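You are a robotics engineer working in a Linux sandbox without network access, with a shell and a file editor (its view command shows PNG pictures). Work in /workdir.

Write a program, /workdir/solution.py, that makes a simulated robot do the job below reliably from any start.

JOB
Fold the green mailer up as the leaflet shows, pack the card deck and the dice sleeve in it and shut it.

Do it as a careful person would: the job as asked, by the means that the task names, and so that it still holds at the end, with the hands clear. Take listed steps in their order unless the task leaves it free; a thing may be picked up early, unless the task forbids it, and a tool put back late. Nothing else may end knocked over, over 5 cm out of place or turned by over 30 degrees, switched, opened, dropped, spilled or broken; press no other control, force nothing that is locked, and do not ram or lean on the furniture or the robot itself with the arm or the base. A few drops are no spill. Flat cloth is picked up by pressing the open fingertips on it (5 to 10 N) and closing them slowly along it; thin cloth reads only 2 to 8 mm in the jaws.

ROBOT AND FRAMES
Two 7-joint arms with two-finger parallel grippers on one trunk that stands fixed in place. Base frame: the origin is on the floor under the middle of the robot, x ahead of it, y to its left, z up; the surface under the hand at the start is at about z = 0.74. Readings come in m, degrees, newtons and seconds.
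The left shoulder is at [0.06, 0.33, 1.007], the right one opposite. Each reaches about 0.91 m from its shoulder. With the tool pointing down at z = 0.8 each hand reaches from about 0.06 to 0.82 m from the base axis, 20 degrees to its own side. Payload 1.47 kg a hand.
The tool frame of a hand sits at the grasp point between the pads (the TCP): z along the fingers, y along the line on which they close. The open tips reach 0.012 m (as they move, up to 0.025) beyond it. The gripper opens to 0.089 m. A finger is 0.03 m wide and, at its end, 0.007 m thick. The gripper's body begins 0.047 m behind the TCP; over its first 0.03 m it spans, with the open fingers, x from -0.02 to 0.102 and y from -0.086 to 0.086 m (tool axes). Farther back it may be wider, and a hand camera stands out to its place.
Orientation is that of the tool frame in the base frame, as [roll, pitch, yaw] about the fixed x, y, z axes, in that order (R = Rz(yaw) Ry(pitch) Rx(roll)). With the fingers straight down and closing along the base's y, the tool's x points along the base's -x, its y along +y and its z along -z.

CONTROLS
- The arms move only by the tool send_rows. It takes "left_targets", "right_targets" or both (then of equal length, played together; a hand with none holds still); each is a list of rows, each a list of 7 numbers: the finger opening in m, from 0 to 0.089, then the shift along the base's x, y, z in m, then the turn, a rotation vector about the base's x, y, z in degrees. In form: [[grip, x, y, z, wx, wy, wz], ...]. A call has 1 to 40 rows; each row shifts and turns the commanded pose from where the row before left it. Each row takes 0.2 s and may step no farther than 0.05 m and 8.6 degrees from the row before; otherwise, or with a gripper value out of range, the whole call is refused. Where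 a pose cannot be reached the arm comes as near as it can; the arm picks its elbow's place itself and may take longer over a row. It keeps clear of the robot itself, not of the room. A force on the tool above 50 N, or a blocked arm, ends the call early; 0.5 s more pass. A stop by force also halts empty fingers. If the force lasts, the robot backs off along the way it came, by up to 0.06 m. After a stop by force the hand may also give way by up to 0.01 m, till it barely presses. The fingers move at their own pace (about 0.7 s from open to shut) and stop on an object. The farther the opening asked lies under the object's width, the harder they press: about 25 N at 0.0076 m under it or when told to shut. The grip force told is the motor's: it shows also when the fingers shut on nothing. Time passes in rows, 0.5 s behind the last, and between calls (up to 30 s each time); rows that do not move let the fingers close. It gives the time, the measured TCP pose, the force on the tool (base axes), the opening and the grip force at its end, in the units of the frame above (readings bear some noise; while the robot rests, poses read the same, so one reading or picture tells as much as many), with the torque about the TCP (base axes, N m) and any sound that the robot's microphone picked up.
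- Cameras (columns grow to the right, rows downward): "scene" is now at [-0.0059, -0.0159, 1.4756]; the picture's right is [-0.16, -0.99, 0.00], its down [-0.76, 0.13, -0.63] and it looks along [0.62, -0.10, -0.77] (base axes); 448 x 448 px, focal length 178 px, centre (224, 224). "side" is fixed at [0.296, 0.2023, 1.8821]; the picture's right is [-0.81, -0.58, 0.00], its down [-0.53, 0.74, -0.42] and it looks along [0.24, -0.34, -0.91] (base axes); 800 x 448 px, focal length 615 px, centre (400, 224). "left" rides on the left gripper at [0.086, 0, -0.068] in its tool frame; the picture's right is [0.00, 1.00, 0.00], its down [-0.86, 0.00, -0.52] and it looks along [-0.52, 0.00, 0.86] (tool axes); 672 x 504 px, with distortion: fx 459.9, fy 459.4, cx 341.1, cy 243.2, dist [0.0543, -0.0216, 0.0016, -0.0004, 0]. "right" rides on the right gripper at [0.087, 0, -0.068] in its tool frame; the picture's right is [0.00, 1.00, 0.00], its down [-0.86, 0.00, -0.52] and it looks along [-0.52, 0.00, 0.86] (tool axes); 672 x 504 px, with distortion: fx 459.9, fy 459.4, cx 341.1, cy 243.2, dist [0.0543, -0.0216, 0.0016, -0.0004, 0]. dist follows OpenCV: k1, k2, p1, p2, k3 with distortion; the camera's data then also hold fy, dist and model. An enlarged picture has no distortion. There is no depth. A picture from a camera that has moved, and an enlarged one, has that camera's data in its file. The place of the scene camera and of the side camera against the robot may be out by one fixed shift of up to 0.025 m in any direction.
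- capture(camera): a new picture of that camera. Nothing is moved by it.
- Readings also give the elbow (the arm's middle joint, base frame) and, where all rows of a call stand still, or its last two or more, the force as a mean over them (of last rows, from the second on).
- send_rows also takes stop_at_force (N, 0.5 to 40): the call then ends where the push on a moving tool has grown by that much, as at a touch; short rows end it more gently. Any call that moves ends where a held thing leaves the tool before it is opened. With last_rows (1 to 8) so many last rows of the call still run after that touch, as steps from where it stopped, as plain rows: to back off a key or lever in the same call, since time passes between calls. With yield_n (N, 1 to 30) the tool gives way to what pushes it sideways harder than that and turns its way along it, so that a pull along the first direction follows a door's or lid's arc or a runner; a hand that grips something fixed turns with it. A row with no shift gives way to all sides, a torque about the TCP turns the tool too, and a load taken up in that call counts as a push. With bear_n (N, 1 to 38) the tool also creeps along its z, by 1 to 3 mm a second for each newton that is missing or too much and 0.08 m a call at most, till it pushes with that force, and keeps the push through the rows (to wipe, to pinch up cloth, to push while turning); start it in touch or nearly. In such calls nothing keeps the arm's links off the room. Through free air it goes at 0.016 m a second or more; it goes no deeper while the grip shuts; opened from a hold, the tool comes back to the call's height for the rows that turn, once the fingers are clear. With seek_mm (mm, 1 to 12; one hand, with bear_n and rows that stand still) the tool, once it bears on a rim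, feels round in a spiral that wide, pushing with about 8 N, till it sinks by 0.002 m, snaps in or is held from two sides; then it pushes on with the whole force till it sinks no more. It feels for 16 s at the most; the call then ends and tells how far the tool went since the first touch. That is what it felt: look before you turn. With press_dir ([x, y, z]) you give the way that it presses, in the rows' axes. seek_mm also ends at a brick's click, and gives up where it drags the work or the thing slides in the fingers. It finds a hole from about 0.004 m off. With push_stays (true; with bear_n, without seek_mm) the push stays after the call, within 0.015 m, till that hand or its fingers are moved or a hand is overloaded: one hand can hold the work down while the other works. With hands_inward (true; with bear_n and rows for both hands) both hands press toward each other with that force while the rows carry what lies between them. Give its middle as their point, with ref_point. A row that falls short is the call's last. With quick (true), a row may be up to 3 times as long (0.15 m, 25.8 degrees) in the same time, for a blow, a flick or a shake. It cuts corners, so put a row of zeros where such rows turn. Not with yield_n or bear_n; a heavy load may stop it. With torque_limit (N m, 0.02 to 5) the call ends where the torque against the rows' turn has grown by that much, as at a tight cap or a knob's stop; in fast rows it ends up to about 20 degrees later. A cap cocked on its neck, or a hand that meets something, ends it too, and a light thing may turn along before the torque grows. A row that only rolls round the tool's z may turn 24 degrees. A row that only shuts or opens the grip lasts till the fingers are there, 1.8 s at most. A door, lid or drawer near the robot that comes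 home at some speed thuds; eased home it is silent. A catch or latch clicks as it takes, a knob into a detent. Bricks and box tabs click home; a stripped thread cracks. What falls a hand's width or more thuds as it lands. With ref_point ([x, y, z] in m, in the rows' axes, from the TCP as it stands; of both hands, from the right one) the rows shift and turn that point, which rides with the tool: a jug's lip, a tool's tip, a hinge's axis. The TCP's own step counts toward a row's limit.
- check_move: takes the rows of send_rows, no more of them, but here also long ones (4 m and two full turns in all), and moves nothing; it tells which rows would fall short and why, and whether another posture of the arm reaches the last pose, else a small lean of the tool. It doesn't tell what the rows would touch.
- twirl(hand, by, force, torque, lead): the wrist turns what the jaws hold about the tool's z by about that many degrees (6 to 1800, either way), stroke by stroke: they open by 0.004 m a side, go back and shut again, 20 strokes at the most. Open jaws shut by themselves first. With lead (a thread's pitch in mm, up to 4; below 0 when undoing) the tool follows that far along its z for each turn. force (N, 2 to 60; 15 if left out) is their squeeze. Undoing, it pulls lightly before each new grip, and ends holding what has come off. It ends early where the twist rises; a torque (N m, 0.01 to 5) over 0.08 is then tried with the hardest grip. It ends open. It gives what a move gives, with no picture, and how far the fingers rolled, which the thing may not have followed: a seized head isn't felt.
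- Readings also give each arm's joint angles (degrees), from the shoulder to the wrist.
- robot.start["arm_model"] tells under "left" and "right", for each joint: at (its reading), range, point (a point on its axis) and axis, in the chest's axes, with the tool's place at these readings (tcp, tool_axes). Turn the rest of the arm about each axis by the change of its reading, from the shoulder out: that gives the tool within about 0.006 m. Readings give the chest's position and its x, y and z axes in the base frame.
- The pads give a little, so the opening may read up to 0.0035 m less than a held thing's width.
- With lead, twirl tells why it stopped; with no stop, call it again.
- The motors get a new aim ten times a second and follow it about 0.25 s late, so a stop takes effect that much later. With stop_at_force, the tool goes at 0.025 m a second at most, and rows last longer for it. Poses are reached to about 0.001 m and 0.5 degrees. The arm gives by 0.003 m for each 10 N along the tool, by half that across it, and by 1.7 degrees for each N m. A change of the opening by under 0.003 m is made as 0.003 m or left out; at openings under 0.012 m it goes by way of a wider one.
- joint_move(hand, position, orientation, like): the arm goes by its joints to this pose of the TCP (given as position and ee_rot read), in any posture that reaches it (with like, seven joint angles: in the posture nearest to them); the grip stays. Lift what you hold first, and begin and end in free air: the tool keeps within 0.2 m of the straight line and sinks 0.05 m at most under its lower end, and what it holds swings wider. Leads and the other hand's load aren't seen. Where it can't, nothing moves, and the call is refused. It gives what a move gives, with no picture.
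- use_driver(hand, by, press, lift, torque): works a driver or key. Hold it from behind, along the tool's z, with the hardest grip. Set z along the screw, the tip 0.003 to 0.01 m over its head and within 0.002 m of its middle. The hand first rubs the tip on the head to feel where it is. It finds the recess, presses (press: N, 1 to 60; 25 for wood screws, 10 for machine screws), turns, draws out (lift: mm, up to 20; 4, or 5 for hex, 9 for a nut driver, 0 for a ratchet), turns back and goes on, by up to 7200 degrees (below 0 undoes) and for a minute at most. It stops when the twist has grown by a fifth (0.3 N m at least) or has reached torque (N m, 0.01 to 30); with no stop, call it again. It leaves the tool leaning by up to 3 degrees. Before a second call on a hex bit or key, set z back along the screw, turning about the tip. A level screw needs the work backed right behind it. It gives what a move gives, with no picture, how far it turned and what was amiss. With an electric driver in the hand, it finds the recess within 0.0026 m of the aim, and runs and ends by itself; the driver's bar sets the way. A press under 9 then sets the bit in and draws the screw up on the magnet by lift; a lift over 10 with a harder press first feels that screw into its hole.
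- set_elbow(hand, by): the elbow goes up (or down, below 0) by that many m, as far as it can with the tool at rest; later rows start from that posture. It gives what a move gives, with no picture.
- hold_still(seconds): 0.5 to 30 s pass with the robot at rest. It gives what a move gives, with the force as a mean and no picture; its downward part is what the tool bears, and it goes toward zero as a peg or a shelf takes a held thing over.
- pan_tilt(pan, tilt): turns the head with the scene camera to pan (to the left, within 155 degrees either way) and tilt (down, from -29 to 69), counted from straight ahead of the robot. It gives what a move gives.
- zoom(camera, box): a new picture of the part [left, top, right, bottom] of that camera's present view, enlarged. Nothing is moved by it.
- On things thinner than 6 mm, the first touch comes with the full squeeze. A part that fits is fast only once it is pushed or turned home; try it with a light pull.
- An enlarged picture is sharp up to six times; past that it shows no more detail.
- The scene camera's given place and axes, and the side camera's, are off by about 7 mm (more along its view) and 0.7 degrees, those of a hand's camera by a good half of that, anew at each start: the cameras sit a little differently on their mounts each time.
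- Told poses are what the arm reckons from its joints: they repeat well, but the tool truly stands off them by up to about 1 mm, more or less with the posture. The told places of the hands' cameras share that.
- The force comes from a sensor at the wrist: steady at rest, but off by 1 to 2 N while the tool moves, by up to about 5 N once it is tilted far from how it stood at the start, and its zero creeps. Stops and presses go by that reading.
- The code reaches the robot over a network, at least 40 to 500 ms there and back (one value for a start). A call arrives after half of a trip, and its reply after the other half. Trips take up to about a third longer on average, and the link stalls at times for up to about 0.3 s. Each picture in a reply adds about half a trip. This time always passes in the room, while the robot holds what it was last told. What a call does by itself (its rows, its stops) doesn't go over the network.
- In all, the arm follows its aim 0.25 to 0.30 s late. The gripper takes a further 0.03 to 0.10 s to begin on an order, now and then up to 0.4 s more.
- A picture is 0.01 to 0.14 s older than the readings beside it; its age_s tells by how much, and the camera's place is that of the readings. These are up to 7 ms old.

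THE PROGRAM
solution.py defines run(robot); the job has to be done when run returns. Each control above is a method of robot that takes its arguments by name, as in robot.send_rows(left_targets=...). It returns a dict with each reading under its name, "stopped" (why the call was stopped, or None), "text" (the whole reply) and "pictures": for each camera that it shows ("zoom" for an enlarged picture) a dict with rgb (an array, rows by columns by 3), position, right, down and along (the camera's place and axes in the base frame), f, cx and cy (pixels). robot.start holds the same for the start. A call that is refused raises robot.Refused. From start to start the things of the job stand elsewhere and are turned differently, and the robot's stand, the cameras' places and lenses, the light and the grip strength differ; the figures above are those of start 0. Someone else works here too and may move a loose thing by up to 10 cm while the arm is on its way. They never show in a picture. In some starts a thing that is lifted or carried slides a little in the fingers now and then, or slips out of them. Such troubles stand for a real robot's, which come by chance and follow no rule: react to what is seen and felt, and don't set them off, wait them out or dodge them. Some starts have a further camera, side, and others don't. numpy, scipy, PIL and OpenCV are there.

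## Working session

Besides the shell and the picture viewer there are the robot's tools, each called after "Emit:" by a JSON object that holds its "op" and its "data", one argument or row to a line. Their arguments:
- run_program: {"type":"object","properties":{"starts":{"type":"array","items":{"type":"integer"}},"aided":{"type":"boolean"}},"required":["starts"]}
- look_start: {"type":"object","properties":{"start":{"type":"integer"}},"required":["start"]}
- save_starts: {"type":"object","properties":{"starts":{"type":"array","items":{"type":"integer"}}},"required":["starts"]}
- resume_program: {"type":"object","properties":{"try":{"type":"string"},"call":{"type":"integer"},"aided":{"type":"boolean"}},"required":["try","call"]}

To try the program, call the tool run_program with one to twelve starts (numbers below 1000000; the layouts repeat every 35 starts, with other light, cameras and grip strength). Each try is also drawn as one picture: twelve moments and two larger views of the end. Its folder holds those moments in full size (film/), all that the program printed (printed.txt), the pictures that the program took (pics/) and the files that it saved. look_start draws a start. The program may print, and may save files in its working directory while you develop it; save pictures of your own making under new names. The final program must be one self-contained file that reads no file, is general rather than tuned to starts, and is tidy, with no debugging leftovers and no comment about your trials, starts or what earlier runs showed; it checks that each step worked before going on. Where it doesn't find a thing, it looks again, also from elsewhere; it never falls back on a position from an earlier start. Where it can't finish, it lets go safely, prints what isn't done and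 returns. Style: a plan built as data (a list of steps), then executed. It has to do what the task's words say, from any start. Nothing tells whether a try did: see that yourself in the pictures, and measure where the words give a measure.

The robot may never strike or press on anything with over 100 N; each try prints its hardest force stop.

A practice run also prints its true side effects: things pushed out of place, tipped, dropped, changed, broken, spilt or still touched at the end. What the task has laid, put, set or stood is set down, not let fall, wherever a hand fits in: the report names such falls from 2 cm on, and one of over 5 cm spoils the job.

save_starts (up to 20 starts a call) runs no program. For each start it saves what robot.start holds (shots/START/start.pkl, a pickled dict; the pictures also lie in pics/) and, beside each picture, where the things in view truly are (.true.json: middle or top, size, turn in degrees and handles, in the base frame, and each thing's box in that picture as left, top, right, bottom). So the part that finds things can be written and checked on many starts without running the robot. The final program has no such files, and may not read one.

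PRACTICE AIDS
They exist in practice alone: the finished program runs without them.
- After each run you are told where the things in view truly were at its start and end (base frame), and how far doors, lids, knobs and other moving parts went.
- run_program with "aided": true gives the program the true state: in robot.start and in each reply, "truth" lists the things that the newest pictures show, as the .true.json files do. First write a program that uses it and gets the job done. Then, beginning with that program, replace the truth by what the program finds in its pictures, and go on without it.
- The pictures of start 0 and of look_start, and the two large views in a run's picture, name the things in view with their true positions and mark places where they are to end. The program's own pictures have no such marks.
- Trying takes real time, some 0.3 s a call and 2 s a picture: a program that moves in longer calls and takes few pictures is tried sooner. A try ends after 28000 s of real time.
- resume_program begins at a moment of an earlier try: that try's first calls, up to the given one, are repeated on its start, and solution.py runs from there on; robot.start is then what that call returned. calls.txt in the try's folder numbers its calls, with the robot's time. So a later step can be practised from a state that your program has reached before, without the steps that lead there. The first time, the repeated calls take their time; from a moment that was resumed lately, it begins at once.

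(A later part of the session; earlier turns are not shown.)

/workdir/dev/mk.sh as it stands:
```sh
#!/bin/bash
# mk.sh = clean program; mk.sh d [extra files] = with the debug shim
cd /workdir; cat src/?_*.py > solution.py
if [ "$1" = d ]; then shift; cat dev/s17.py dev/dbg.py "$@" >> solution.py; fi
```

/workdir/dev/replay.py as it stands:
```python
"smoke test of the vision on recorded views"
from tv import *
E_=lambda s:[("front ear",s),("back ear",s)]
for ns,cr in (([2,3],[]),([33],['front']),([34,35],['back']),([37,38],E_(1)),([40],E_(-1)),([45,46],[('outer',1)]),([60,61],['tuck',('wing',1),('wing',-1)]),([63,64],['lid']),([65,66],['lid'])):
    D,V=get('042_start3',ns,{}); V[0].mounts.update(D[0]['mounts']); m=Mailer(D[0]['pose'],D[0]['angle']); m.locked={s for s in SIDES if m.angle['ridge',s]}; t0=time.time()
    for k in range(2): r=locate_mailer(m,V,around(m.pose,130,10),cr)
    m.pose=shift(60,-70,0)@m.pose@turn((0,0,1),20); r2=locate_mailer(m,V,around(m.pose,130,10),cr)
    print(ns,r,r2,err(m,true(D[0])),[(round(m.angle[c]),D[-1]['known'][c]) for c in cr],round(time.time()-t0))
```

```bash
cd /workdir; dev/mk.sh d; python3 dev/dry.py; python3 /tmp/dryv.py 330 566,-63,123 520,300,20 520,-300,20 | tail -1; python3 dev/dry.py 424 598,-132,-119 743,91,34 735,-438,-151; dev/mk.sh; dev/py dev/replay.py | tail -8; awk 'length>120' solution.py; python3 -m pyflakes solution.py 2>&1 | head; cp solution.py dev/final_v4.py
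```

```text
The mailer is folded, packed and shut.
  !! margin -130 [19, 59, 0, 42, 0, 77, 53] reachable_grip:1199<hover<find<clear_away:1233
  !! margin -130 [19, 59, 0, 42, 0, 77, 53] reachable_grip:1199<hover<find<clear_away:1233
[33] True True [-0.37  1.76 -0.03] [(80, 79.6)] 2
[34, 35] True True [ 0.44  0.44 -0.11] [(77, 75.8)] 4
[37, 38] True True [0.6  0.79 0.22] [(94, 91.3), (84, 83.8)] 6
[40] True True [0.53 0.04 0.55] [(90, 90.1), (88, 84.2)] 2
[45, 46] True True [0.79 0.6  0.04] [(90, 89.6)] 4
[60, 61] True True [0.6  0.39 0.36] [(82, 83.2), (102, 103.6), (98, 98.9)] 4
[63, 64] True True [-0.04  0.46 -0.04] [(90, 91.1)] 4
[65, 66] True True [ 0.59  0.13 -0.04] [(83, 83.8)] 3
python3.13: No module named pyflakes
```

Emit:
{"op": "run_program", "data": {
  "starts": [222,223,224,225,226,227,228,229,230,231,232,233]
}}

```text
start 222: the program ran to its end; ended at 1099 s after 544 calls; force stops 0; side effects: none; picture: runs/080_start222/film.png
truly, at the start (base frame, m): green mailer middle [0.583, -0.095, 0.741], turned -51.0 degrees; card deck middle [0.514, 0.188, 0.749], turned -112.0 degrees; green mailer inside top [0.586, -0.093, 0.742], turned -51.0 degrees; dice sleeve middle [0.513, -0.497, 0.751], turned 154.0 degrees; green mailer right front ear middle [0.588, -0.234, 0.741], turned to -0.0 degrees (shut 90.0, open 0.0); green mailer front wall middle [0.518, -0.148, 0.741], turned to 0.0 degrees (shut 90.0, open 0.0); green mailer left inner wall middle [0.466, 0.052, 0.741], turned to 0.0 degrees (shut 90.0, open 0.0); green mailer right wall top middle [0.68, -0.217, 0.741], turned to 0.0 degrees (shut 90.0, open 0.0); green mailer right outer wall middle [0.659, -0.19, 0.741], turned to -0.0 degrees (shut 90.0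, open 0.0); green mailer right inner wall middle [0.701, -0.242, 0.741], turned to 0.0 degrees (shut 90.0, open 0.0); green mailer left wall top middle [0.486, 0.026, 0.741], turned to 0.0 degrees (shut 90.0, open 0.0); green mailer left outer wall middle [0.507, 0.0, 0.741], turned to -0.0 degrees (shut 90.0, open 0.0); green mailer left front ear middle [0.449, -0.059, 0.741], turned to -0.0 degrees (shut 90.0, open 0.0); green mailer left back ear middle [0.578, 0.044, 0.741], turned to 0.0 degrees (shut 90.0, open 0.0); green mailer right back ear middle [0.718, -0.131, 0.741], turned to 0.0 degrees (shut 90.0, open 0.0); green mailer left lid wing middle [0.649, 0.093, 0.741], turned to 0.0 degrees (shut 90.0, open 0.0)
truly, at the end (base frame, m): green mailer middle [0.514, 0.005, 0.741], turned -91.0 degrees; card deck middle [0.52, 0.004, 0.751], turned 88.0 degrees; green mailer inside top [0.518, 0.005, 0.742], turned -91.0 degrees; dice sleeve middle [0.501, 0.004, 0.772], turned -92.0 degrees; green mailer right wall top middle [0.512, -0.084, 0.803], turned to 88.9 degrees (shut 90.0, open 0.0); green mailer left wall top middle [0.516, 0.094, 0.803], turned to 87.8 degrees (shut 90.0, open 0.0); green mailer right outer wall middle [0.512, -0.086, 0.772], turned to 89.6 degrees (shut 90.0, open 0.0); green mailer left outer wall middle [0.516, 0.096, 0.772], turned to 89.6 degrees (shut 90.0, open 0.0); green mailer right inner wall middle [0.512, -0.081, 0.773], turned to 91.1 degrees (shut 90.0, open 0.0); green mailer left inner wall middle [0.516, 0.091, 0.773], turned to 92.1 degrees (shut 90.0, open 0.0); green mailer right back ear middle [0.541, -0.084, 0.77], turned to 89.7 degrees (shut 90.0, open 0.0); green mailer left lid wing middle [0.516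, 0.084, 0.778], turned to 98.9 degrees (shut 90.0, open 0.0); green mailer left front ear middle [0.486, 0.095, 0.771], turned to 89.5 degrees (shut 90.0, open 0.0); green mailer right lid wing middle [0.512, -0.072, 0.778], turned to 103.2 degrees (shut 90.0, open 0.0); green mailer right front ear middle [0.482, -0.083, 0.771], turned to 89.7 degrees (shut 90.0, open 0.0); green mailer left back ear middle [0.546, 0.093, 0.77], turned to 89.5 degrees (shut 90.0, open 0.0)
truly, parts that move: green mailer right front ear turns from 90 (shut) to 0 (open) degrees: -0 at the start, -10.1 to 166.7 on the way, 89.7 at the end; green mailer front wall turns from 90 (shut) to 0 (open) degrees: 0 at the start, 0 to 145.9 on the way, 89.4 at the end; green mailer left inner wall turns from 90 (shut) to 0 (open) degrees: 0 at the start, 0 to 93.2 on the way, 92.1 at the end; green mailer right wall top turns from 90 (shut) to 0 (open) degrees: 0 at the start, 0 to 103.3 on the way, 88.9 at the end; green mailer right outer wall turns from 90 (shut) to 0 (open) degrees: -0 at the start, -0 to 90.5 on the way, 89.6 at the end; green mailer right inner wall turns from 90 (shut) to 0 (open) degrees: 0 at the start, 0 to 107 on the way, 91.1 at the end; green mailer left wall top turns from 90 (shut) to 0 (open) degrees: 0 at the start, 0 to 103.8 on the way, 87.8 at the end; green mailer left outer wall turns from 90 (shut) to 0 (open) degrees: -0 at the start, -0 to 90.4 on the way, 89.6 at the end
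The mailer is folded, packed and shut.

start 223: the program ran to its end; ended at 1033 s after 564 calls; force stops 0; side effects: none; picture: runs/080_start223/film.png
truly, at the start (base frame, m): green mailer middle [0.477, 0.025, 0.741], turned -73.0 degrees; card deck middle [0.431, 0.448, 0.749], turned -7.0 degrees; green mailer inside top [0.481, 0.026, 0.742], turned -73.0 degrees; dice sleeve middle [0.485, -0.284, 0.751], turned -112.0 degrees; green mailer right inner wall middle [0.532, -0.155, 0.741], turned to 0.0 degrees (shut 90.0, open 0.0); green mailer right wall top middle [0.522, -0.124, 0.741], turned to 0.0 degrees (shut 90.0, open 0.0); green mailer right outer wall middle [0.512, -0.092, 0.741], turned to -0.0 degrees (shut 90.0, open 0.0); green mailer right back ear middle [0.589, -0.058, 0.741], turned to 0.0 degrees (shut 90.0, open 0.0); green mailer right front ear middle [0.43, -0.106, 0.741], turned to -0.0 degrees (shut 90.0, open 0.0); green mailer right lid wing middle [0.669, -0.028, 0.741], turned to 0.0 degrees (shut 90.0, open 0.0); green mailer left inner wall middle [0.423, 0.205, 0.741], turned to 0.0 degrees (shut 90.0, open 0.0); green mailer left wall top middle [0.432, 0.173, 0.741], turned to 0.0 degrees (shut 90.0, open 0.0); green mailer left outer wall middle [0.442, 0.142, 0.741], turned to -0.0 degrees (shut 90.0, open 0.0); green mailer left front ear middle [0.365, 0.108, 0.741], turned to -0.0 degrees (shut 90.0, open 0.0); green mailer left back ear middle [0.524, 0.156, 0.741], turned to 0.0 degrees (shut 90.0, open 0.0); green mailer back wall middle [0.558, 0.049, 0.741], turned to -0.0 degrees (shut 90.0, open 0.0)
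truly, at the end (base frame, m): green mailer middle [0.52, 0.007, 0.741], turned -95.0 degrees; card deck middle [0.52, 0.003, 0.751], turned -92.0 degrees; green mailer inside top [0.524, 0.007, 0.742], turned -95.0 degrees; dice sleeve middle [0.506, 0.011, 0.772], turned -98.0 degrees; green mailer left wall top middle [0.528, 0.096, 0.803], turned to 88.3 degrees (shut 90.0, open 0.0); green mailer right wall top middle [0.512, -0.081, 0.803], turned to 89.6 degrees (shut 90.0, open 0.0); green mailer left outer wall middle [0.528, 0.098, 0.772], turned to 89.6 degrees (shut 90.0, open 0.0); green mailer left front ear middle [0.497, 0.098, 0.771], turned to 89.5 degrees (shut 90.0, open 0.0); green mailer right outer wall middle [0.512, -0.083, 0.772], turned to 89.6 degrees (shut 90.0, open 0.0); green mailer left inner wall middle [0.527, 0.094, 0.773], turned to 91.9 degrees (shut 90.0, open 0.0); green mailer left lid wing middle [0.527, 0.086, 0.778], turned to 98.2 degrees (shut 90.0, open 0.0); green mailer right back ear middle [0.542, -0.083, 0.77], turned to 89.5 degrees (shut 90.0, open 0.0); green mailer right inner wall middle [0.513, -0.078, 0.773], turned to 90.4 degrees (shut 90.0, open 0.0); green mailer right lid wing middle [0.513, -0.069, 0.778], turned to 103.2 degrees (shut 90.0, open 0.0); green mailer left back ear middle [0.557, 0.093, 0.77], turned to 89.5 degrees (shut 90.0, open 0.0); green mailer right front ear middle [0.482, -0.078, 0.771], turned to 89.5 degrees (shut 90.0, open 0.0)
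truly, parts that move: green mailer right inner wall turns from 90 (shut) to 0 (open) degrees: 0 at the start, 0 to 107 on the way, 90.4 at the end; green mailer right wall top turns from 90 (shut) to 0 (open) degrees: 0 at the start, 0 to 103.4 on the way, 89.6 at the end; green mailer right outer wall turns from 90 (shut) to 0 (open) degrees: -0 at the start, -0 to 90.4 on the way, 89.6 at the end; green mailer right back ear turns from 90 (shut) to 0 (open) degrees: 0 at the start, -34.4 to 155 on the way, 89.5 at the end; green mailer right front ear turns from 90 (shut) to 0 (open) degrees: -0 at the start, -10.2 to 164.5 on the way, 89.5 at the end; green mailer right lid wing turns from 90 (shut) to 0 (open) degrees: 0 at the start, 0 to 172 on the way, 103.2 at the end; green mailer left inner wall turns from 90 (shut) to 0 (open) degrees: 0 at the start, 0 to 107 on the way, 91.9 at the end; green mailer left wall top turns from 90 (shut) to 0 (open) degrees: 0 at the start, 0 to 103.8 on the way, 88.3 at the end
The mailer is folded, packed and shut.

start 224: the program ran to its end; ended at 1143 s after 577 calls; force stops 0; side effects: none; picture: runs/080_start224/film.png
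truly, at the start (base frame, m): green mailer middle [0.551, -0.084, 0.741], turned -94.0 degrees; card deck middle [0.714, 0.327, 0.749], turned -145.0 degrees; green mailer inside top [0.555, -0.084, 0.742], turned -94.0 degrees; dice sleeve middle [0.578, -0.368, 0.751], turned -149.0 degrees; green mailer right front ear middle [0.461, -0.19, 0.741], turned to -0.0 degrees (shut 90.0, open 0.0); green mailer right outer wall middle [0.543, -0.206, 0.741], turned to -0.0 degrees (shut 90.0, open 0.0); green mailer right wall top middle [0.541, -0.239, 0.741], turned to 0.0 degrees (shut 90.0, open 0.0); green mailer front wall middle [0.467, -0.078, 0.741], turned to 0.0 degrees (shut 90.0, open 0.0); green mailer right inner wall middle [0.538, -0.272, 0.741], turned to 0.0 degrees (shut 90.0, open 0.0); green mailer left front ear middle [0.476, 0.033, 0.741], turned to -0.0 degrees (shut 90.0, open 0.0); green mailer left wall top middle [0.561, 0.071, 0.741], turned to 0.0 degrees (shut 90.0, open 0.0); green mailer left inner wall middle [0.564, 0.104, 0.741], turned to 0.0 degrees (shut 90.0, open 0.0); green mailer left outer wall middle [0.559, 0.038, 0.741], turned to -0.0 degrees (shut 90.0, open 0.0); green mailer right back ear middle [0.626, -0.201, 0.741], turned to 0.0 degrees (shut 90.0, open 0.0); green mailer back wall middle [0.635, -0.09, 0.741], turned to -0.0 degrees (shut 90.0, open 0.0); green mailer left back ear middle [0.641, 0.022, 0.741], turned to 0.0 degrees (shut 90.0, open 0.0)
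truly, at the end (base frame, m): green mailer middle [0.52, 0.005, 0.741], turned -97.0 degrees; card deck middle [0.522, 0.0, 0.751], turned 84.0 degrees; green mailer inside top [0.524, 0.005, 0.742], turned -97.0 degrees; dice sleeve middle [0.506, 0.008, 0.772], turned -98.0 degrees; green mailer left wall top middle [0.531, 0.093, 0.803], turned to 89.4 degrees (shut 90.0, open 0.0); green mailer right wall top middle [0.51, -0.083, 0.803], turned to 88.7 degrees (shut 90.0, open 0.0); green mailer left outer wall middle [0.531, 0.095, 0.772], turned to 89.6 degrees (shut 90.0, open 0.0); green mailer left front ear middle [0.501, 0.097, 0.771], turned to 89.5 degrees (shut 90.0, open 0.0); green mailer right outer wall middle [0.509, -0.085, 0.772], turned to 89.6 degrees (shut 90.0, open 0.0); green mailer right back ear middle [0.539, -0.086, 0.77], turned to 89.5 degrees (shut 90.0, open 0.0); green mailer left inner wall middle [0.531, 0.091, 0.773], turned to 90.8 degrees (shut 90.0, open 0.0); green mailer left lid wing middle [0.53, 0.084, 0.778], turned to 98.8 degrees (shut 90.0, open 0.0); green mailer right inner wall middle [0.51, -0.08, 0.773], turned to 91.3 degrees (shut 90.0, open 0.0); green mailer right lid wing middle [0.511, -0.071, 0.778], turned to 103.2 degrees (shut 90.0, open 0.0); green mailer left back ear middle [0.56, 0.09, 0.77], turned to 89.5 degrees (shut 90.0, open 0.0); green mailer right front ear middle [0.48, -0.079, 0.771], turned to 89.5 degrees (shut 90.0, open 0.0)
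truly, parts that move: green mailer right front ear turns from 90 (shut) to 0 (open) degrees: -0 at the start, -10.2 to 166.2 on the way, 89.5 at the end; green mailer right outer wall turns from 90 (shut) to 0 (open) degrees: -0 at the start, -0 to 90.5 on the way, 89.6 at the end; green mailer right wall top turns from 90 (shut) to 0 (open) degrees: 0 at the start, 0 to 103.4 on the way, 88.7 at the end; green mailer front wall turns from 90 (shut) to 0 (open) degrees: 0 at the start, 0 to 145.9 on the way, 89.3 at the end; green mailer right inner wall turns from 90 (shut) to 0 (open) degrees: 0 at the start, 0 to 107.1 on the way, 91.3 at the end; green mailer left front ear turns from 90 (shut) to 0 (open) degrees: -0 at the start, -10.2 to 167.7 on the way, 89.5 at the end; green mailer left wall top turns from 90 (shut) to 0 (open) degrees: 0 at the start, 0 to 104 on the way, 89.4 at the end; green mailer left inner wall turns from 90 (shut) to 0 (open) degrees: 0 at the start, 0 to 106.8 on the way, 90.8 at the end
The mailer is folded, packed and shut.

start 225: the program ran to its end; ended at 1244 s after 700 calls; force stops 0; side effects: none; picture: runs/080_start225/film.png
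truly, at the start (base frame, m): green mailer middle [0.556, -0.149, 0.741], turned -67.0 degrees; card deck middle [0.612, 0.212, 0.749], turned -138.0 degrees; green mailer inside top [0.56, -0.148, 0.742], turned -67.0 degrees; dice sleeve middle [0.535, -0.488, 0.751], turned -164.0 degrees; green mailer left inner wall middle [0.484, 0.024, 0.741], turned to 0.0 degrees (shut 90.0, open 0.0); green mailer left wall top middle [0.496, -0.006, 0.741], turned to 0.0 degrees (shut 90.0, open 0.0); green mailer left outer wall middle [0.509, -0.037, 0.741], turned to -0.0 degrees (shut 90.0, open 0.0); green mailer left front ear middle [0.436, -0.078, 0.741], turned to -0.0 degrees (shut 90.0, open 0.0); green mailer left back ear middle [0.589, -0.014, 0.741], turned to 0.0 degrees (shut 90.0, open 0.0); green mailer right front ear middle [0.523, -0.285, 0.741], turned to -0.0 degrees (shut 90.0, open 0.0); green mailer left lid wing middle [0.671, 0.013, 0.741], turned to 0.0 degrees (shut 90.0, open 0.0); green mailer front wall middle [0.478, -0.182, 0.741], turned to 0.0 degrees (shut 90.0, open 0.0); green mailer back wall middle [0.634, -0.117, 0.741], turned to -0.0 degrees (shut 90.0, open 0.0); green mailer right outer wall middle [0.603, -0.262, 0.741], turned to -0.0 degrees (shut 90.0, open 0.0); green mailer right wall top middle [0.616, -0.293, 0.741], turned to 0.0 degrees (shut 90.0, open 0.0); green mailer right inner wall middle [0.629, -0.323, 0.741], turned to 0.0 degrees (shut 90.0, open 0.0)
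truly, at the end (base frame, m): green mailer middle [0.513, 0.002, 0.741], turned -93.0 degrees; card deck middle [0.516, 0.003, 0.751], turned -92.0 degrees; green mailer inside top [0.517, 0.002, 0.742], turned -93.0 degrees; dice sleeve middle [0.5, 0.002, 0.772], turned -93.0 degrees; green mailer right wall top middle [0.509, -0.086, 0.803], turned to 90.4 degrees (shut 90.0, open 0.0); green mailer left wall top middle [0.517, 0.091, 0.803], turned to 90.6 degrees (shut 90.0, open 0.0); green mailer right outer wall middle [0.509, -0.089, 0.772], turned to 89.6 degrees (shut 90.0, open 0.0); green mailer left outer wall middle [0.517, 0.093, 0.772], turned to 89.6 degrees (shut 90.0, open 0.0); green mailer right inner wall middle [0.509, -0.084, 0.773], turned to 89.9 degrees (shut 90.0, open 0.0); green mailer left front ear middle [0.486, 0.092, 0.771], turned to 89.5 degrees (shut 90.0, open 0.0); green mailer right back ear middle [0.538, -0.087, 0.77], turned to 89.5 degrees (shut 90.0, open 0.0); green mailer left inner wall middle [0.516, 0.088, 0.772], turned to 89.3 degrees (shut 90.0, open 0.0); green mailer left lid wing middle [0.516, 0.081, 0.778], turned to 98.2 degrees (shut 90.0, open 0.0); green mailer right lid wing middle [0.509, -0.075, 0.778], turned to 103.2 degrees (shut 90.0, open 0.0); green mailer right front ear middle [0.479, -0.085, 0.771], turned to 89.7 degrees (shut 90.0, open 0.0); green mailer left back ear middle [0.546, 0.09, 0.77], turned to 89.5 degrees (shut 90.0, open 0.0)
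truly, parts that move: green mailer left inner wall turns from 90 (shut) to 0 (open) degrees: 0 at the start, 0 to 97.7 on the way, 89.3 at the end; green mailer left wall top turns from 90 (shut) to 0 (open) degrees: 0 at the start, 0 to 103.3 on the way, 90.6 at the end; green mailer left outer wall turns from 90 (shut) to 0 (open) degrees: -0 at the start, -0 to 90.4 on the way, 89.6 at the end; green mailer left front ear turns from 90 (shut) to 0 (open) degrees: -0 at the start, -10.2 to 165.1 on the way, 89.5 at the end; green mailer left back ear turns from 90 (shut) to 0 (open) degrees: 0 at the start, -1.1 to 154.7 on the way, 89.5 at the end; green mailer right front ear turns from 90 (shut) to 0 (open) degrees: -0 at the start, -10.2 to 167.7 on the way, 89.7 at the end; green mailer left lid wing turns from 90 (shut) to 0 (open) degrees: 0 at the start, 0 to 172 on the way, 98.2 at the end; green mailer front wall turns from 90 (shut) to 0 (open) degrees: 0 at the start, 0 to 145.9 on the way, 89.3 at the end
Could not put the card deck aside: the card deck slipped out
Could not pack the card deck: the card deck slipped out
Could not pack the dice sleeve: the right hand shut to 15.6 mm and missed its hold
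The mailer is folded, packed and shut.

start 226: the program ran to its end; ended at 1038 s after 563 calls; force stops 0; side effects: none; picture: runs/080_start226/film.png
truly, at the start (base frame, m): green mailer middle [0.539, -0.043, 0.741], turned -111.0 degrees; card deck middle [0.637, 0.353, 0.749], turned 168.0 degrees; green mailer inside top [0.543, -0.045, 0.742], turned -111.0 degrees; dice sleeve middle [0.576, -0.44, 0.751], turned 151.0 degrees; green mailer left front ear middle [0.503, 0.091, 0.741], turned to -0.0 degrees (shut 90.0, open 0.0); green mailer left inner wall middle [0.608, 0.132, 0.741], turned to 0.0 degrees (shut 90.0, open 0.0); green mailer left wall top middle [0.596, 0.101, 0.741], turned to 0.0 degrees (shut 90.0, open 0.0); green mailer left outer wall middle [0.584, 0.07, 0.741], turned to -0.0 degrees (shut 90.0, open 0.0); green mailer front wall middle [0.461, -0.013, 0.741], turned to 0.0 degrees (shut 90.0, open 0.0); green mailer right inner wall middle [0.47, -0.219, 0.741], turned to 0.0 degrees (shut 90.0, open 0.0); green mailer right wall top middle [0.482, -0.188, 0.741], turned to 0.0 degrees (shut 90.0, open 0.0); green mailer right front ear middle [0.421, -0.117, 0.741], turned to -0.0 degrees (shut 90.0, open 0.0); green mailer right outer wall middle [0.494, -0.157, 0.741], turned to -0.0 degrees (shut 90.0, open 0.0); green mailer left back ear middle [0.657, 0.03, 0.741], turned to 0.0 degrees (shut 90.0, open 0.0); green mailer right back ear middle [0.575, -0.178, 0.741], turned to 0.0 degrees (shut 90.0, open 0.0); green mailer back wall middle [0.618, -0.074, 0.741], turned to -0.0 degrees (shut 90.0, open 0.0)
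truly, at the end (base frame, m): green mailer middle [0.511, 0.001, 0.741], turned -89.0 degrees; card deck middle [0.511, 0.005, 0.751], turned 91.0 degrees; green mailer inside top [0.515, 0.001, 0.742], turned -89.0 degrees; dice sleeve middle [0.498, -0.006, 0.772], turned -90.0 degrees; green mailer right wall top middle [0.513, -0.088, 0.803], turned to 90.3 degrees (shut 90.0, open 0.0); green mailer left wall top middle [0.509, 0.089, 0.803], turned to 88.9 degrees (shut 90.0, open 0.0); green mailer right outer wall middle [0.513, -0.09, 0.772], turned to 89.6 degrees (shut 90.0, open 0.0); green mailer left outer wall middle [0.509, 0.091, 0.772], turned to 89.6 degrees (shut 90.0, open 0.0); green mailer right inner wall middle [0.513, -0.086, 0.773], turned to 89.8 degrees (shut 90.0, open 0.0); green mailer right front ear middle [0.483, -0.089, 0.771], turned to 89.6 degrees (shut 90.0, open 0.0); green mailer left inner wall middle [0.509, 0.087, 0.773], turned to 91.1 degrees (shut 90.0, open 0.0); green mailer left lid wing middle [0.509, 0.08, 0.778], turned to 98.2 degrees (shut 90.0, open 0.0); green mailer right lid wing middle [0.513, -0.077, 0.778], turned to 103.2 degrees (shut 90.0, open 0.0); green mailer left back ear middle [0.538, 0.09, 0.77], turned to 89.5 degrees (shut 90.0, open 0.0); green mailer right back ear middle [0.542, -0.087, 0.77], turned to 89.5 degrees (shut 90.0, open 0.0); green mailer left front ear middle [0.478, 0.088, 0.771], turned to 89.5 degrees (shut 90.0, open 0.0)
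truly, parts that move: green mailer left front ear turns from 90 (shut) to 0 (open) degrees: -0 at the start, -10.2 to 166.2 on the way, 89.5 at the end; green mailer left inner wall turns from 90 (shut) to 0 (open) degrees: 0 at the start, 0 to 106.9 on the way, 91.1 at the end; green mailer left wall top turns from 90 (shut) to 0 (open) degrees: 0 at the start, 0 to 103.6 on the way, 88.9 at the end; green mailer left outer wall turns from 90 (shut) to 0 (open) degrees: -0 at the start, -0 to 90.4 on the way, 89.6 at the end; green mailer front wall turns from 90 (shut) to 0 (open) degrees: 0 at the start, 0 to 146 on the way, 89.3 at the end; green mailer right inner wall turns from 90 (shut) to 0 (open) degrees: 0 at the start, 0 to 94.5 on the way, 89.8 at the end; green mailer right wall top turns from 90 (shut) to 0 (open) degrees: 0 at the start, 0 to 103.4 on the way, 90.3 at the end; green mailer right front ear turns from 90 (shut) to 0 (open) degrees: -0 at the start, -10.2 to 166.5 on the way, 89.6 at the end
The mailer is folded, packed and shut.

start 227: the program ran to its end; ended at 1041 s after 566 calls; force stops 0; side effects: none; picture: runs/080_start227/film.png
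truly, at the start (base frame, m): green mailer middle [0.474, -0.071, 0.741], turned -90.0 degrees; card deck middle [0.562, 0.214, 0.749], turned 42.0 degrees; green mailer inside top [0.478, -0.071, 0.742], turned -90.0 degrees; dice sleeve middle [0.578, -0.377, 0.751], turned 0.0 degrees; green mailer right front ear middle [0.391, -0.182, 0.741], turned to -0.0 degrees (shut 90.0, open 0.0); green mailer right wall top middle [0.473, -0.226, 0.741], turned to 0.0 degrees (shut 90.0, open 0.0); green mailer right inner wall middle [0.473, -0.259, 0.741], turned to 0.0 degrees (shut 90.0, open 0.0); green mailer right outer wall middle [0.473, -0.193, 0.741], turned to -0.0 degrees (shut 90.0, open 0.0); green mailer left front ear middle [0.392, 0.041, 0.741], turned to -0.0 degrees (shut 90.0, open 0.0); green mailer left wall top middle [0.475, 0.084, 0.741], turned to 0.0 degrees (shut 90.0, open 0.0); green mailer left outer wall middle [0.475, 0.051, 0.741], turned to -0.0 degrees (shut 90.0, open 0.0); green mailer left inner wall middle [0.475, 0.117, 0.741], turned to 0.0 degrees (shut 90.0, open 0.0); green mailer front wall middle [0.39, -0.071, 0.741], turned to 0.0 degrees (shut 90.0, open 0.0); green mailer right back ear middle [0.556, -0.183, 0.741], turned to 0.0 degrees (shut 90.0, open 0.0); green mailer left back ear middle [0.557, 0.041, 0.741], turned to 0.0 degrees (shut 90.0, open 0.0); green mailer back wall middle [0.559, -0.071, 0.741], turned to -0.0 degrees (shut 90.0, open 0.0)
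truly, at the end (base frame, m): green mailer middle [0.515, 0.004, 0.741], turned -91.0 degrees; card deck middle [0.518, 0.003, 0.751], turned -92.0 degrees; green mailer inside top [0.519, 0.004, 0.742], turned -91.0 degrees; dice sleeve middle [0.501, 0.005, 0.772], turned 89.0 degrees; green mailer left wall top middle [0.517, 0.093, 0.803], turned to 89.0 degrees (shut 90.0, open 0.0); green mailer right wall top middle [0.513, -0.084, 0.803], turned to 91.6 degrees (shut 90.0, open 0.0); green mailer left outer wall middle [0.517, 0.095, 0.772], turned to 89.6 degrees (shut 90.0, open 0.0); green mailer right outer wall middle [0.513, -0.087, 0.772], turned to 89.6 degrees (shut 90.0, open 0.0); green mailer left inner wall middle [0.517, 0.091, 0.773], turned to 91.1 degrees (shut 90.0, open 0.0); green mailer right inner wall middle [0.513, -0.082, 0.772], turned to 88.5 degrees (shut 90.0, open 0.0); green mailer left lid wing middle [0.517, 0.084, 0.778], turned to 98.5 degrees (shut 90.0, open 0.0); green mailer left front ear middle [0.487, 0.094, 0.771], turned to 89.5 degrees (shut 90.0, open 0.0); green mailer right back ear middle [0.542, -0.085, 0.77], turned to 89.5 degrees (shut 90.0, open 0.0); green mailer right lid wing middle [0.513, -0.073, 0.778], turned to 103.2 degrees (shut 90.0, open 0.0); green mailer right front ear middle [0.482, -0.083, 0.771], turned to 89.5 degrees (shut 90.0, open 0.0); green mailer left back ear middle [0.547, 0.092, 0.77], turned to 89.5 degrees (shut 90.0, open 0.0)
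truly, parts that move: green mailer right front ear turns from 90 (shut) to 0 (open) degrees: -0 at the start, -10.3 to 165.4 on the way, 89.5 at the end; green mailer right wall top turns from 90 (shut) to 0 (open) degrees: 0 at the start, 0 to 103.3 on the way, 91.6 at the end; green mailer right inner wall turns from 90 (shut) to 0 (open) degrees: 0 at the start, 0 to 106.7 on the way, 88.5 at the end; green mailer right outer wall turns from 90 (shut) to 0 (open) degrees: -0 at the start, -0 to 90.5 on the way, 89.6 at the end; green mailer left front ear turns from 90 (shut) to 0 (open) degrees: -0 at the start, -10.3 to 166.2 on the way, 89.5 at the end; green mailer left wall top turns from 90 (shut) to 0 (open) degrees: 0 at the start, 0 to 103.6 on the way, 89 at the end; green mailer left outer wall turns from 90 (shut) to 0 (open) degrees: -0 at the start, -0 to 90.4 on the way, 89.6 at the end; green mailer left inner wall turns from 90 (shut) to 0 (open) degrees: 0 at the start, 0 to 106.4 on the way, 91.1 at the end
Could not pack the card deck: the left hand shut to 48.8 mm and missed its hold
The mailer is folded, packed and shut.

start 228: the program ran to its end; ended at 1050 s after 573 calls; force stops 0; side effects: none; picture: runs/080_start228/film.png
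truly, at the start (base frame, m): green mailer middle [0.534, -0.023, 0.741], turned -63.0 degrees; card deck middle [0.525, 0.252, 0.749], turned 59.0 degrees; green mailer inside top [0.538, -0.021, 0.742], turned -63.0 degrees; dice sleeve middle [0.524, -0.344, 0.751], turned 30.0 degrees; green mailer right front ear middle [0.512, -0.161, 0.741], turned to -0.0 degrees (shut 90.0, open 0.0); green mailer front wall middle [0.46, -0.062, 0.741], turned to 0.0 degrees (shut 90.0, open 0.0); green mailer left inner wall middle [0.448, 0.144, 0.741], turned to 0.0 degrees (shut 90.0, open 0.0); green mailer right outer wall middle [0.59, -0.131, 0.741], turned to -0.0 degrees (shut 90.0, open 0.0); green mailer left wall top middle [0.463, 0.115, 0.741], turned to 0.0 degrees (shut 90.0, open 0.0); green mailer right wall top middle [0.606, -0.161, 0.741], turned to 0.0 degrees (shut 90.0, open 0.0); green mailer left outer wall middle [0.478, 0.085, 0.741], turned to -0.0 degrees (shut 90.0, open 0.0); green mailer right inner wall middle [0.621, -0.19, 0.741], turned to 0.0 degrees (shut 90.0, open 0.0); green mailer left front ear middle [0.409, 0.038, 0.741], turned to -0.0 degrees (shut 90.0, open 0.0); green mailer left back ear middle [0.556, 0.114, 0.741], turned to 0.0 degrees (shut 90.0, open 0.0); green mailer right back ear middle [0.659, -0.084, 0.741], turned to 0.0 degrees (shut 90.0, open 0.0); green mailer back wall middle [0.609, 0.016, 0.741], turned to -0.0 degrees (shut 90.0, open 0.0)
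truly, at the end (base frame, m): green mailer middle [0.514, 0.004, 0.741], turned -90.0 degrees; card deck middle [0.514, 0.003, 0.751], turned -89.0 degrees; green mailer inside top [0.518, 0.004, 0.742], turned -90.0 degrees; dice sleeve middle [0.498, 0.006, 0.772], turned 91.0 degrees; green mailer right wall top middle [0.514, -0.084, 0.803], turned to 89.0 degrees (shut 90.0, open 0.0); green mailer left wall top middle [0.513, 0.093, 0.803], turned to 89.0 degrees (shut 90.0, open 0.0); green mailer right outer wall middle [0.514, -0.087, 0.772], turned to 89.6 degrees (shut 90.0, open 0.0); green mailer left outer wall middle [0.513, 0.095, 0.772], turned to 89.6 degrees (shut 90.0, open 0.0); green mailer right inner wall middle [0.514, -0.082, 0.773], turned to 91.0 degrees (shut 90.0, open 0.0); green mailer left inner wall middle [0.513, 0.091, 0.773], turned to 91.0 degrees (shut 90.0, open 0.0); green mailer left lid wing middle [0.513, 0.083, 0.778], turned to 98.3 degrees (shut 90.0, open 0.0); green mailer right lid wing middle [0.514, -0.073, 0.778], turned to 103.2 degrees (shut 90.0, open 0.0); green mailer left front ear middle [0.483, 0.093, 0.771], turned to 89.5 degrees (shut 90.0, open 0.0); green mailer right back ear middle [0.544, -0.084, 0.77], turned to 89.9 degrees (shut 90.0, open 0.0); green mailer left back ear middle [0.543, 0.093, 0.77], turned to 89.5 degrees (shut 90.0, open 0.0); green mailer lid middle [0.514, 0.004, 0.801], turned to 91.1 degrees (shut 90.0, open 0.0)
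truly, parts that move: green mailer right front ear turns from 90 (shut) to 0 (open) degrees: -0 at the start, -9.7 to 166.7 on the way, 89.7 at the end; green mailer front wall turns from 90 (shut) to 0 (open) degrees: 0 at the start, 0 to 145.7 on the way, 89.2 at the end; green mailer left inner wall turns from 90 (shut) to 0 (open) degrees: 0 at the start, 0 to 97 on the way, 91 at the end; green mailer right outer wall turns from 90 (shut) to 0 (open) degrees: -0 at the start, -0 to 90.4 on the way, 89.6 at the end; green mailer left wall top turns from 90 (shut) to 0 (open) degrees: 0 at the start, 0 to 103.7 on the way, 89 at the end; green mailer right wall top turns from 90 (shut) to 0 (open) degrees: 0 at the start, 0 to 103.2 on the way, 89 at the end; green mailer left outer wall turns from 90 (shut) to 0 (open) degrees: -0 at the start, -0 to 90.4 on the way, 89.6 at the end; green mailer right inner wall turns from 90 (shut) to 0 (open) degrees: 0 at the start, 0 to 93 on the way, 91 at the end
Could not put the dice sleeve aside: the fingers came down on the dice sleeve
The mailer is folded, packed and shut.

start 229: the program ran to its end; ended at 1148 s after 531 calls; force stops 0; side effects: none; picture: runs/080_start229/film.png
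truly, at the start (base frame, m): green mailer middle [0.501, -0.046, 0.741], turned -59.0 degrees; card deck middle [0.59, 0.251, 0.749], turned 152.0 degrees; green mailer inside top [0.505, -0.044, 0.742], turned -59.0 degrees; dice sleeve middle [0.446, -0.452, 0.751], turned -35.0 degrees; green mailer right front ear middle [0.488, -0.184, 0.741], turned to -0.0 degrees (shut 90.0, open 0.0); green mailer right inner wall middle [0.598, -0.207, 0.741], turned to 0.0 degrees (shut 90.0, open 0.0); green mailer right wall top middle [0.581, -0.179, 0.741], turned to 0.0 degrees (shut 90.0, open 0.0); green mailer left wall top middle [0.421, 0.088, 0.741], turned to 0.0 degrees (shut 90.0, open 0.0); green mailer left inner wall middle [0.405, 0.116, 0.741], turned to 0.0 degrees (shut 90.0, open 0.0); green mailer left outer wall middle [0.439, 0.059, 0.741], turned to -0.0 degrees (shut 90.0, open 0.0); green mailer left back ear middle [0.515, 0.093, 0.741], turned to 0.0 degrees (shut 90.0, open 0.0); green mailer right outer wall middle [0.564, -0.15, 0.741], turned to -0.0 degrees (shut 90.0, open 0.0); green mailer left front ear middle [0.373, 0.008, 0.741], turned to -0.0 degrees (shut 90.0, open 0.0); green mailer left lid wing middle [0.592, 0.132, 0.741], turned to 0.0 degrees (shut 90.0, open 0.0); green mailer back wall middle [0.574, -0.002, 0.741], turned to -0.0 degrees (shut 90.0, open 0.0); green mailer front wall middle [0.429, -0.089, 0.741], turned to 0.0 degrees (shut 90.0, open 0.0)
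truly, at the end (base frame, m): green mailer middle [0.514, 0.003, 0.741], turned -92.0 degrees; card deck middle [0.517, 0.003, 0.751], turned 88.0 degrees; green mailer inside top [0.518, 0.003, 0.742], turned -92.0 degrees; dice sleeve middle [0.501, 0.005, 0.772], turned 88.0 degrees; green mailer right wall top middle [0.511, -0.086, 0.803], turned to 88.6 degrees (shut 90.0, open 0.0); green mailer left wall top middle [0.518, 0.091, 0.803], turned to 91.7 degrees (shut 90.0, open 0.0); green mailer right outer wall middle [0.511, -0.088, 0.772], turned to 89.6 degrees (shut 90.0, open 0.0); green mailer left outer wall middle [0.518, 0.094, 0.772], turned to 89.6 degrees (shut 90.0, open 0.0); green mailer right inner wall middle [0.511, -0.083, 0.773], turned to 91.4 degrees (shut 90.0, open 0.0); green mailer right back ear middle [0.54, -0.087, 0.77], turned to 90.0 degrees (shut 90.0, open 0.0); green mailer left inner wall middle [0.518, 0.089, 0.772], turned to 88.3 degrees (shut 90.0, open 0.0); green mailer left front ear middle [0.487, 0.092, 0.771], turned to 89.5 degrees (shut 90.0, open 0.0); green mailer right lid wing middle [0.511, -0.074, 0.778], turned to 103.2 degrees (shut 90.0, open 0.0); green mailer left lid wing middle [0.517, 0.082, 0.778], turned to 99.1 degrees (shut 90.0, open 0.0); green mailer right front ear middle [0.481, -0.084, 0.771], turned to 89.8 degrees (shut 90.0, open 0.0); green mailer left back ear middle [0.547, 0.09, 0.77], turned to 89.5 degrees (shut 90.0, open 0.0)
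truly, parts that move: green mailer right front ear turns from 90 (shut) to 0 (open) degrees: -0 at the start, -9.9 to 166.4 on the way, 89.8 at the end; green mailer right inner wall turns from 90 (shut) to 0 (open) degrees: 0 at the start, 0 to 105.8 on the way, 91.4 at the end; green mailer right wall top turns from 90 (shut) to 0 (open) degrees: 0 at the start, 0 to 103.1 on the way, 88.6 at the end; green mailer left wall top turns from 90 (shut) to 0 (open) degrees: 0 at the start, 0 to 103.6 on the way, 91.7 at the end; green mailer left inner wall turns from 90 (shut) to 0 (open) degrees: 0 at the start, 0 to 106.5 on the way, 88.3 at the end; green mailer left outer wall turns from 90 (shut) to 0 (open) degrees: -0 at the start, -0 to 90.4 on the way, 89.6 at the end; green mailer left back ear turns from 90 (shut) to 0 (open) degrees: 0 at the start, -1.1 to 155.9 on the way, 89.5 at the end; green mailer right outer wall turns from 90 (shut) to 0 (open) degrees: -0 at the start, -0 to 90.5 on the way, 89.6 at the end
The mailer is folded, packed and shut.

start 230: the program ran to its end; ended at 1087 s after 584 calls; force stops 0; side effects: none; picture: runs/080_start230/film.png
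truly, at the start (base frame, m): green mailer middle [0.563, -0.116, 0.741], turned -137.0 degrees; card deck middle [0.606, 0.242, 0.749], turned -119.0 degrees; green mailer inside top [0.566, -0.119, 0.742], turned -137.0 degrees; dice sleeve middle [0.504, -0.413, 0.751], turned 126.0 degrees; green mailer right inner wall middle [0.425, -0.244, 0.741], turned to -0.0 degrees (shut 90.0, open 0.0); green mailer right wall top middle [0.449, -0.222, 0.741], turned to -0.0 degrees (shut 90.0, open 0.0); green mailer right outer wall middle [0.474, -0.199, 0.741], turned to -0.0 degrees (shut 90.0, open 0.0); green mailer right back ear middle [0.538, -0.253, 0.741], turned to 0.0 degrees (shut 90.0, open 0.0); green mailer right front ear middle [0.425, -0.131, 0.741], turned to -0.0 degrees (shut 90.0, open 0.0); green mailer right lid wing middle [0.601, -0.312, 0.741], turned to 0.0 degrees (shut 90.0, open 0.0); green mailer back wall middle [0.621, -0.178, 0.741], turned to -0.0 degrees (shut 90.0, open 0.0); green mailer front wall middle [0.506, -0.054, 0.741], turned to 0.0 degrees (shut 90.0, open 0.0); green mailer lid middle [0.678, -0.239, 0.741], turned to -0.0 degrees (shut 90.0, open 0.0); green mailer left front ear middle [0.589, 0.021, 0.741], turned to -0.0 degrees (shut 90.0, open 0.0); green mailer tuck flap middle [0.732, -0.298, 0.741], turned to -0.0 degrees (shut 90.0, open 0.0); green mailer left outer wall middle [0.652, -0.033, 0.741], turned to -0.0 degrees (shut 90.0, open 0.0)
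truly, at the end (base frame, m): green mailer middle [0.516, 0.001, 0.741], turned -89.0 degrees; card deck middle [0.518, 0.006, 0.751], turned 89.0 degrees; green mailer inside top [0.52, 0.001, 0.742], turned -89.0 degrees; dice sleeve middle [0.503, -0.002, 0.772], turned 91.0 degrees; green mailer right wall top middle [0.517, -0.087, 0.803], turned to 89.5 degrees (shut 90.0, open 0.0); green mailer left wall top middle [0.514, 0.09, 0.803], turned to 88.7 degrees (shut 90.0, open 0.0); green mailer right outer wall middle [0.517, -0.09, 0.772], turned to 89.6 degrees (shut 90.0, open 0.0); green mailer left outer wall middle [0.514, 0.092, 0.772], turned to 89.6 degrees (shut 90.0, open 0.0); green mailer right inner wall middle [0.517, -0.085, 0.773], turned to 90.8 degrees (shut 90.0, open 0.0); green mailer left inner wall middle [0.514, 0.087, 0.773], turned to 91.3 degrees (shut 90.0, open 0.0); green mailer right front ear middle [0.487, -0.088, 0.771], turned to 89.6 degrees (shut 90.0, open 0.0); green mailer left lid wing middle [0.514, 0.08, 0.778], turned to 98.2 degrees (shut 90.0, open 0.0); green mailer right lid wing middle [0.517, -0.076, 0.778], turned to 103.2 degrees (shut 90.0, open 0.0); green mailer left back ear middle [0.544, 0.09, 0.77], turned to 89.5 degrees (shut 90.0, open 0.0); green mailer right back ear middle [0.547, -0.087, 0.77], turned to 89.5 degrees (shut 90.0, open 0.0); green mailer left front ear middle [0.484, 0.089, 0.771], turned to 89.5 degrees (shut 90.0, open 0.0)
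truly, parts that move: green mailer right inner wall turns from 90 (shut) to 0 (open) degrees: -0 at the start, -0 to 98.9 on the way, 90.8 at the end; green mailer right wall top turns from 90 (shut) to 0 (open) degrees: -0 at the start, -0 to 103.4 on the way, 89.5 at the end; green mailer right outer wall turns from 90 (shut) to 0 (open) degrees: -0 at the start, -0 to 90.5 on the way, 89.6 at the end; green mailer right back ear turns from 90 (shut) to 0 (open) degrees: 0 at the start, -34.5 to 154.8 on the way, 89.5 at the end; green mailer right front ear turns from 90 (shut) to 0 (open) degrees: -0 at the start, -9.3 to 167.9 on the way, 89.6 at the end; green mailer right lid wing turns from 90 (shut) to 0 (open) degrees: 0 at the start, 0 to 172 on the way, 103.2 at the end; green mailer back wall turns from 90 (shut) to 0 (open) degrees: -0 at the start, -0.7 to 145.4 on the way, 91 at the end; green mailer front wall turns from 90 (shut) to 0 (open) degrees: 0 at the start, 0 to 145.5 on the way, 89.4 at the end
Could not put the card deck aside: the card deck slipped out
The mailer is folded, packed and shut.

start 231: the program ran to its end; ended at 1072 s after 565 calls; force stops 0; side effects: none; picture: runs/080_start231/film.png
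truly, at the start (base frame, m): green mailer middle [0.433, -0.193, 0.741], turned -53.0 degrees; card deck middle [0.394, 0.122, 0.749], turned 34.0 degrees; green mailer inside top [0.436, -0.191, 0.742], turned -53.0 degrees; dice sleeve middle [0.525, -0.494, 0.751], turned 158.0 degrees; green mailer left lid wing middle [0.504, -0.007, 0.741], turned to 0.0 degrees (shut 90.0, open 0.0); green mailer left back ear middle [0.432, -0.054, 0.741], turned to 0.0 degrees (shut 90.0, open 0.0); green mailer right front ear middle [0.434, -0.332, 0.741], turned to -0.0 degrees (shut 90.0, open 0.0); green mailer right inner wall middle [0.546, -0.343, 0.741], turned to 0.0 degrees (shut 90.0, open 0.0); green mailer right wall top middle [0.526, -0.317, 0.741], turned to 0.0 degrees (shut 90.0, open 0.0); green mailer lid middle [0.567, -0.092, 0.741], turned to -0.0 degrees (shut 90.0, open 0.0); green mailer left outer wall middle [0.359, -0.095, 0.741], turned to -0.0 degrees (shut 90.0, open 0.0); green mailer left wall top middle [0.339, -0.069, 0.741], turned to 0.0 degrees (shut 90.0, open 0.0); green mailer back wall middle [0.5, -0.142, 0.741], turned to -0.0 degrees (shut 90.0, open 0.0); green mailer right outer wall middle [0.506, -0.29, 0.741], turned to -0.0 degrees (shut 90.0, open 0.0); green mailer left inner wall middle [0.32, -0.043, 0.741], turned to 0.0 degrees (shut 90.0, open 0.0); green mailer tuck flap middle [0.631, -0.044, 0.741], turned to -0.0 degrees (shut 90.0, open 0.0)
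truly, at the end (base frame, m): green mailer middle [0.516, 0.005, 0.741], turned -92.0 degrees; card deck middle [0.517, 0.004, 0.751], turned -92.0 degrees; green mailer inside top [0.52, 0.005, 0.742], turned -92.0 degrees; dice sleeve middle [0.502, 0.007, 0.772], turned -92.0 degrees; green mailer left wall top middle [0.518, 0.094, 0.803], turned to 88.0 degrees (shut 90.0, open 0.0); green mailer right wall top middle [0.514, -0.084, 0.803], turned to 88.0 degrees (shut 90.0, open 0.0); green mailer left outer wall middle [0.519, 0.096, 0.772], turned to 89.6 degrees (shut 90.0, open 0.0); green mailer right outer wall middle [0.514, -0.086, 0.772], turned to 89.6 degrees (shut 90.0, open 0.0); green mailer left inner wall middle [0.518, 0.091, 0.773], turned to 92.0 degrees (shut 90.0, open 0.0); green mailer left front ear middle [0.488, 0.094, 0.771], turned to 89.5 degrees (shut 90.0, open 0.0); green mailer left lid wing middle [0.518, 0.084, 0.778], turned to 98.4 degrees (shut 90.0, open 0.0); green mailer right inner wall middle [0.514, -0.081, 0.773], turned to 92.0 degrees (shut 90.0, open 0.0); green mailer right back ear middle [0.543, -0.084, 0.77], turned to 89.5 degrees (shut 90.0, open 0.0); green mailer left back ear middle [0.548, 0.093, 0.77], turned to 89.5 degrees (shut 90.0, open 0.0); green mailer right lid wing middle [0.514, -0.072, 0.778], turned to 103.2 degrees (shut 90.0, open 0.0); green mailer right front ear middle [0.484, -0.083, 0.771], turned to 89.5 degrees (shut 90.0, open 0.0)
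truly, parts that move: green mailer left lid wing turns from 90 (shut) to 0 (open) degrees: 0 at the start, 0 to 172 on the way, 98.4 at the end; green mailer left back ear turns from 90 (shut) to 0 (open) degrees: 0 at the start, -1.2 to 156.5 on the way, 89.5 at the end; green mailer right front ear turns from 90 (shut) to 0 (open) degrees: -0 at the start, -10 to 166.1 on the way, 89.5 at the end; green mailer right inner wall turns from 90 (shut) to 0 (open) degrees: 0 at the start, 0 to 105.1 on the way, 92 at the end; green mailer right wall top turns from 90 (shut) to 0 (open) degrees: 0 at the start, 0 to 103.3 on the way, 88 at the end; green mailer lid turns from 90 (shut) to 0 (open) degrees: -0 at the start, -0.8 to 91.3 on the way, 91.3 at the end; green mailer left outer wall turns from 90 (shut) to 0 (open) degrees: -0 at the start, -0 to 90.4 on the way, 89.6 at the end; green mailer left wall top turns from 90 (shut) to 0 (open) degrees: 0 at the start, 0 to 103.5 on the way, 88 at the end
Could not put the card deck aside: the left hand shut to 48.9 mm and missed its hold
The mailer is folded, packed and shut.

start 232: the program ran to its end; ended at 1279 s after 673 calls; force stops 0; side effects: none; picture: runs/080_start232/film.png
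truly, at the start (base frame, m): green mailer middle [0.572, -0.084, 0.741], turned -84.0 degrees; card deck middle [0.644, 0.149, 0.749], turned -70.0 degrees; green mailer inside top [0.576, -0.084, 0.742], turned -84.0 degrees; dice sleeve middle [0.52, -0.507, 0.751], turned 158.0 degrees; green mailer left inner wall middle [0.551, 0.103, 0.741], turned to 0.0 degrees (shut 90.0, open 0.0); green mailer left front ear middle [0.477, 0.018, 0.741], turned to -0.0 degrees (shut 90.0, open 0.0); green mailer left wall top middle [0.555, 0.07, 0.741], turned to 0.0 degrees (shut 90.0, open 0.0); green mailer left outer wall middle [0.558, 0.037, 0.741], turned to -0.0 degrees (shut 90.0, open 0.0); green mailer left back ear middle [0.642, 0.037, 0.741], turned to 0.0 degrees (shut 90.0, open 0.0); green mailer right front ear middle [0.502, -0.204, 0.741], turned to -0.0 degrees (shut 90.0, open 0.0); green mailer front wall middle [0.488, -0.093, 0.741], turned to 0.0 degrees (shut 90.0, open 0.0); green mailer right wall top middle [0.589, -0.238, 0.741], turned to 0.0 degrees (shut 90.0, open 0.0); green mailer right outer wall middle [0.586, -0.205, 0.741], turned to -0.0 degrees (shut 90.0, open 0.0); green mailer right inner wall middle [0.593, -0.271, 0.741], turned to 0.0 degrees (shut 90.0, open 0.0); green mailer back wall middle [0.656, -0.074, 0.741], turned to -0.0 degrees (shut 90.0, open 0.0); green mailer left lid wing middle [0.728, 0.04, 0.741], turned to 0.0 degrees (shut 90.0, open 0.0)
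truly, at the end (base frame, m): green mailer middle [0.516, 0.004, 0.741], turned -93.0 degrees; card deck middle [0.519, 0.004, 0.751], turned 88.0 degrees; green mailer inside top [0.52, 0.004, 0.742], turned -93.0 degrees; dice sleeve middle [0.503, 0.006, 0.772], turned -93.0 degrees; green mailer left wall top middle [0.521, 0.092, 0.803], turned to 87.8 degrees (shut 90.0, open 0.0); green mailer right wall top middle [0.512, -0.085, 0.803], turned to 88.1 degrees (shut 90.0, open 0.0); green mailer left outer wall middle [0.521, 0.095, 0.772], turned to 89.6 degrees (shut 90.0, open 0.0); green mailer right outer wall middle [0.512, -0.087, 0.772], turned to 89.6 degrees (shut 90.0, open 0.0); green mailer left front ear middle [0.491, 0.094, 0.771], turned to 89.5 degrees (shut 90.0, open 0.0); green mailer left inner wall middle [0.521, 0.09, 0.773], turned to 92.2 degrees (shut 90.0, open 0.0); green mailer right inner wall middle [0.512, -0.082, 0.773], turned to 91.9 degrees (shut 90.0, open 0.0); green mailer left lid wing middle [0.52, 0.083, 0.778], turned to 98.7 degrees (shut 90.0, open 0.0); green mailer right back ear middle [0.541, -0.086, 0.77], turned to 90.0 degrees (shut 90.0, open 0.0); green mailer right lid wing middle [0.512, -0.073, 0.778], turned to 103.2 degrees (shut 90.0, open 0.0); green mailer left back ear middle [0.55, 0.091, 0.77], turned to 89.5 degrees (shut 90.0, open 0.0); green mailer lid middle [0.516, 0.004, 0.801], turned to 91.1 degrees (shut 90.0, open 0.0)
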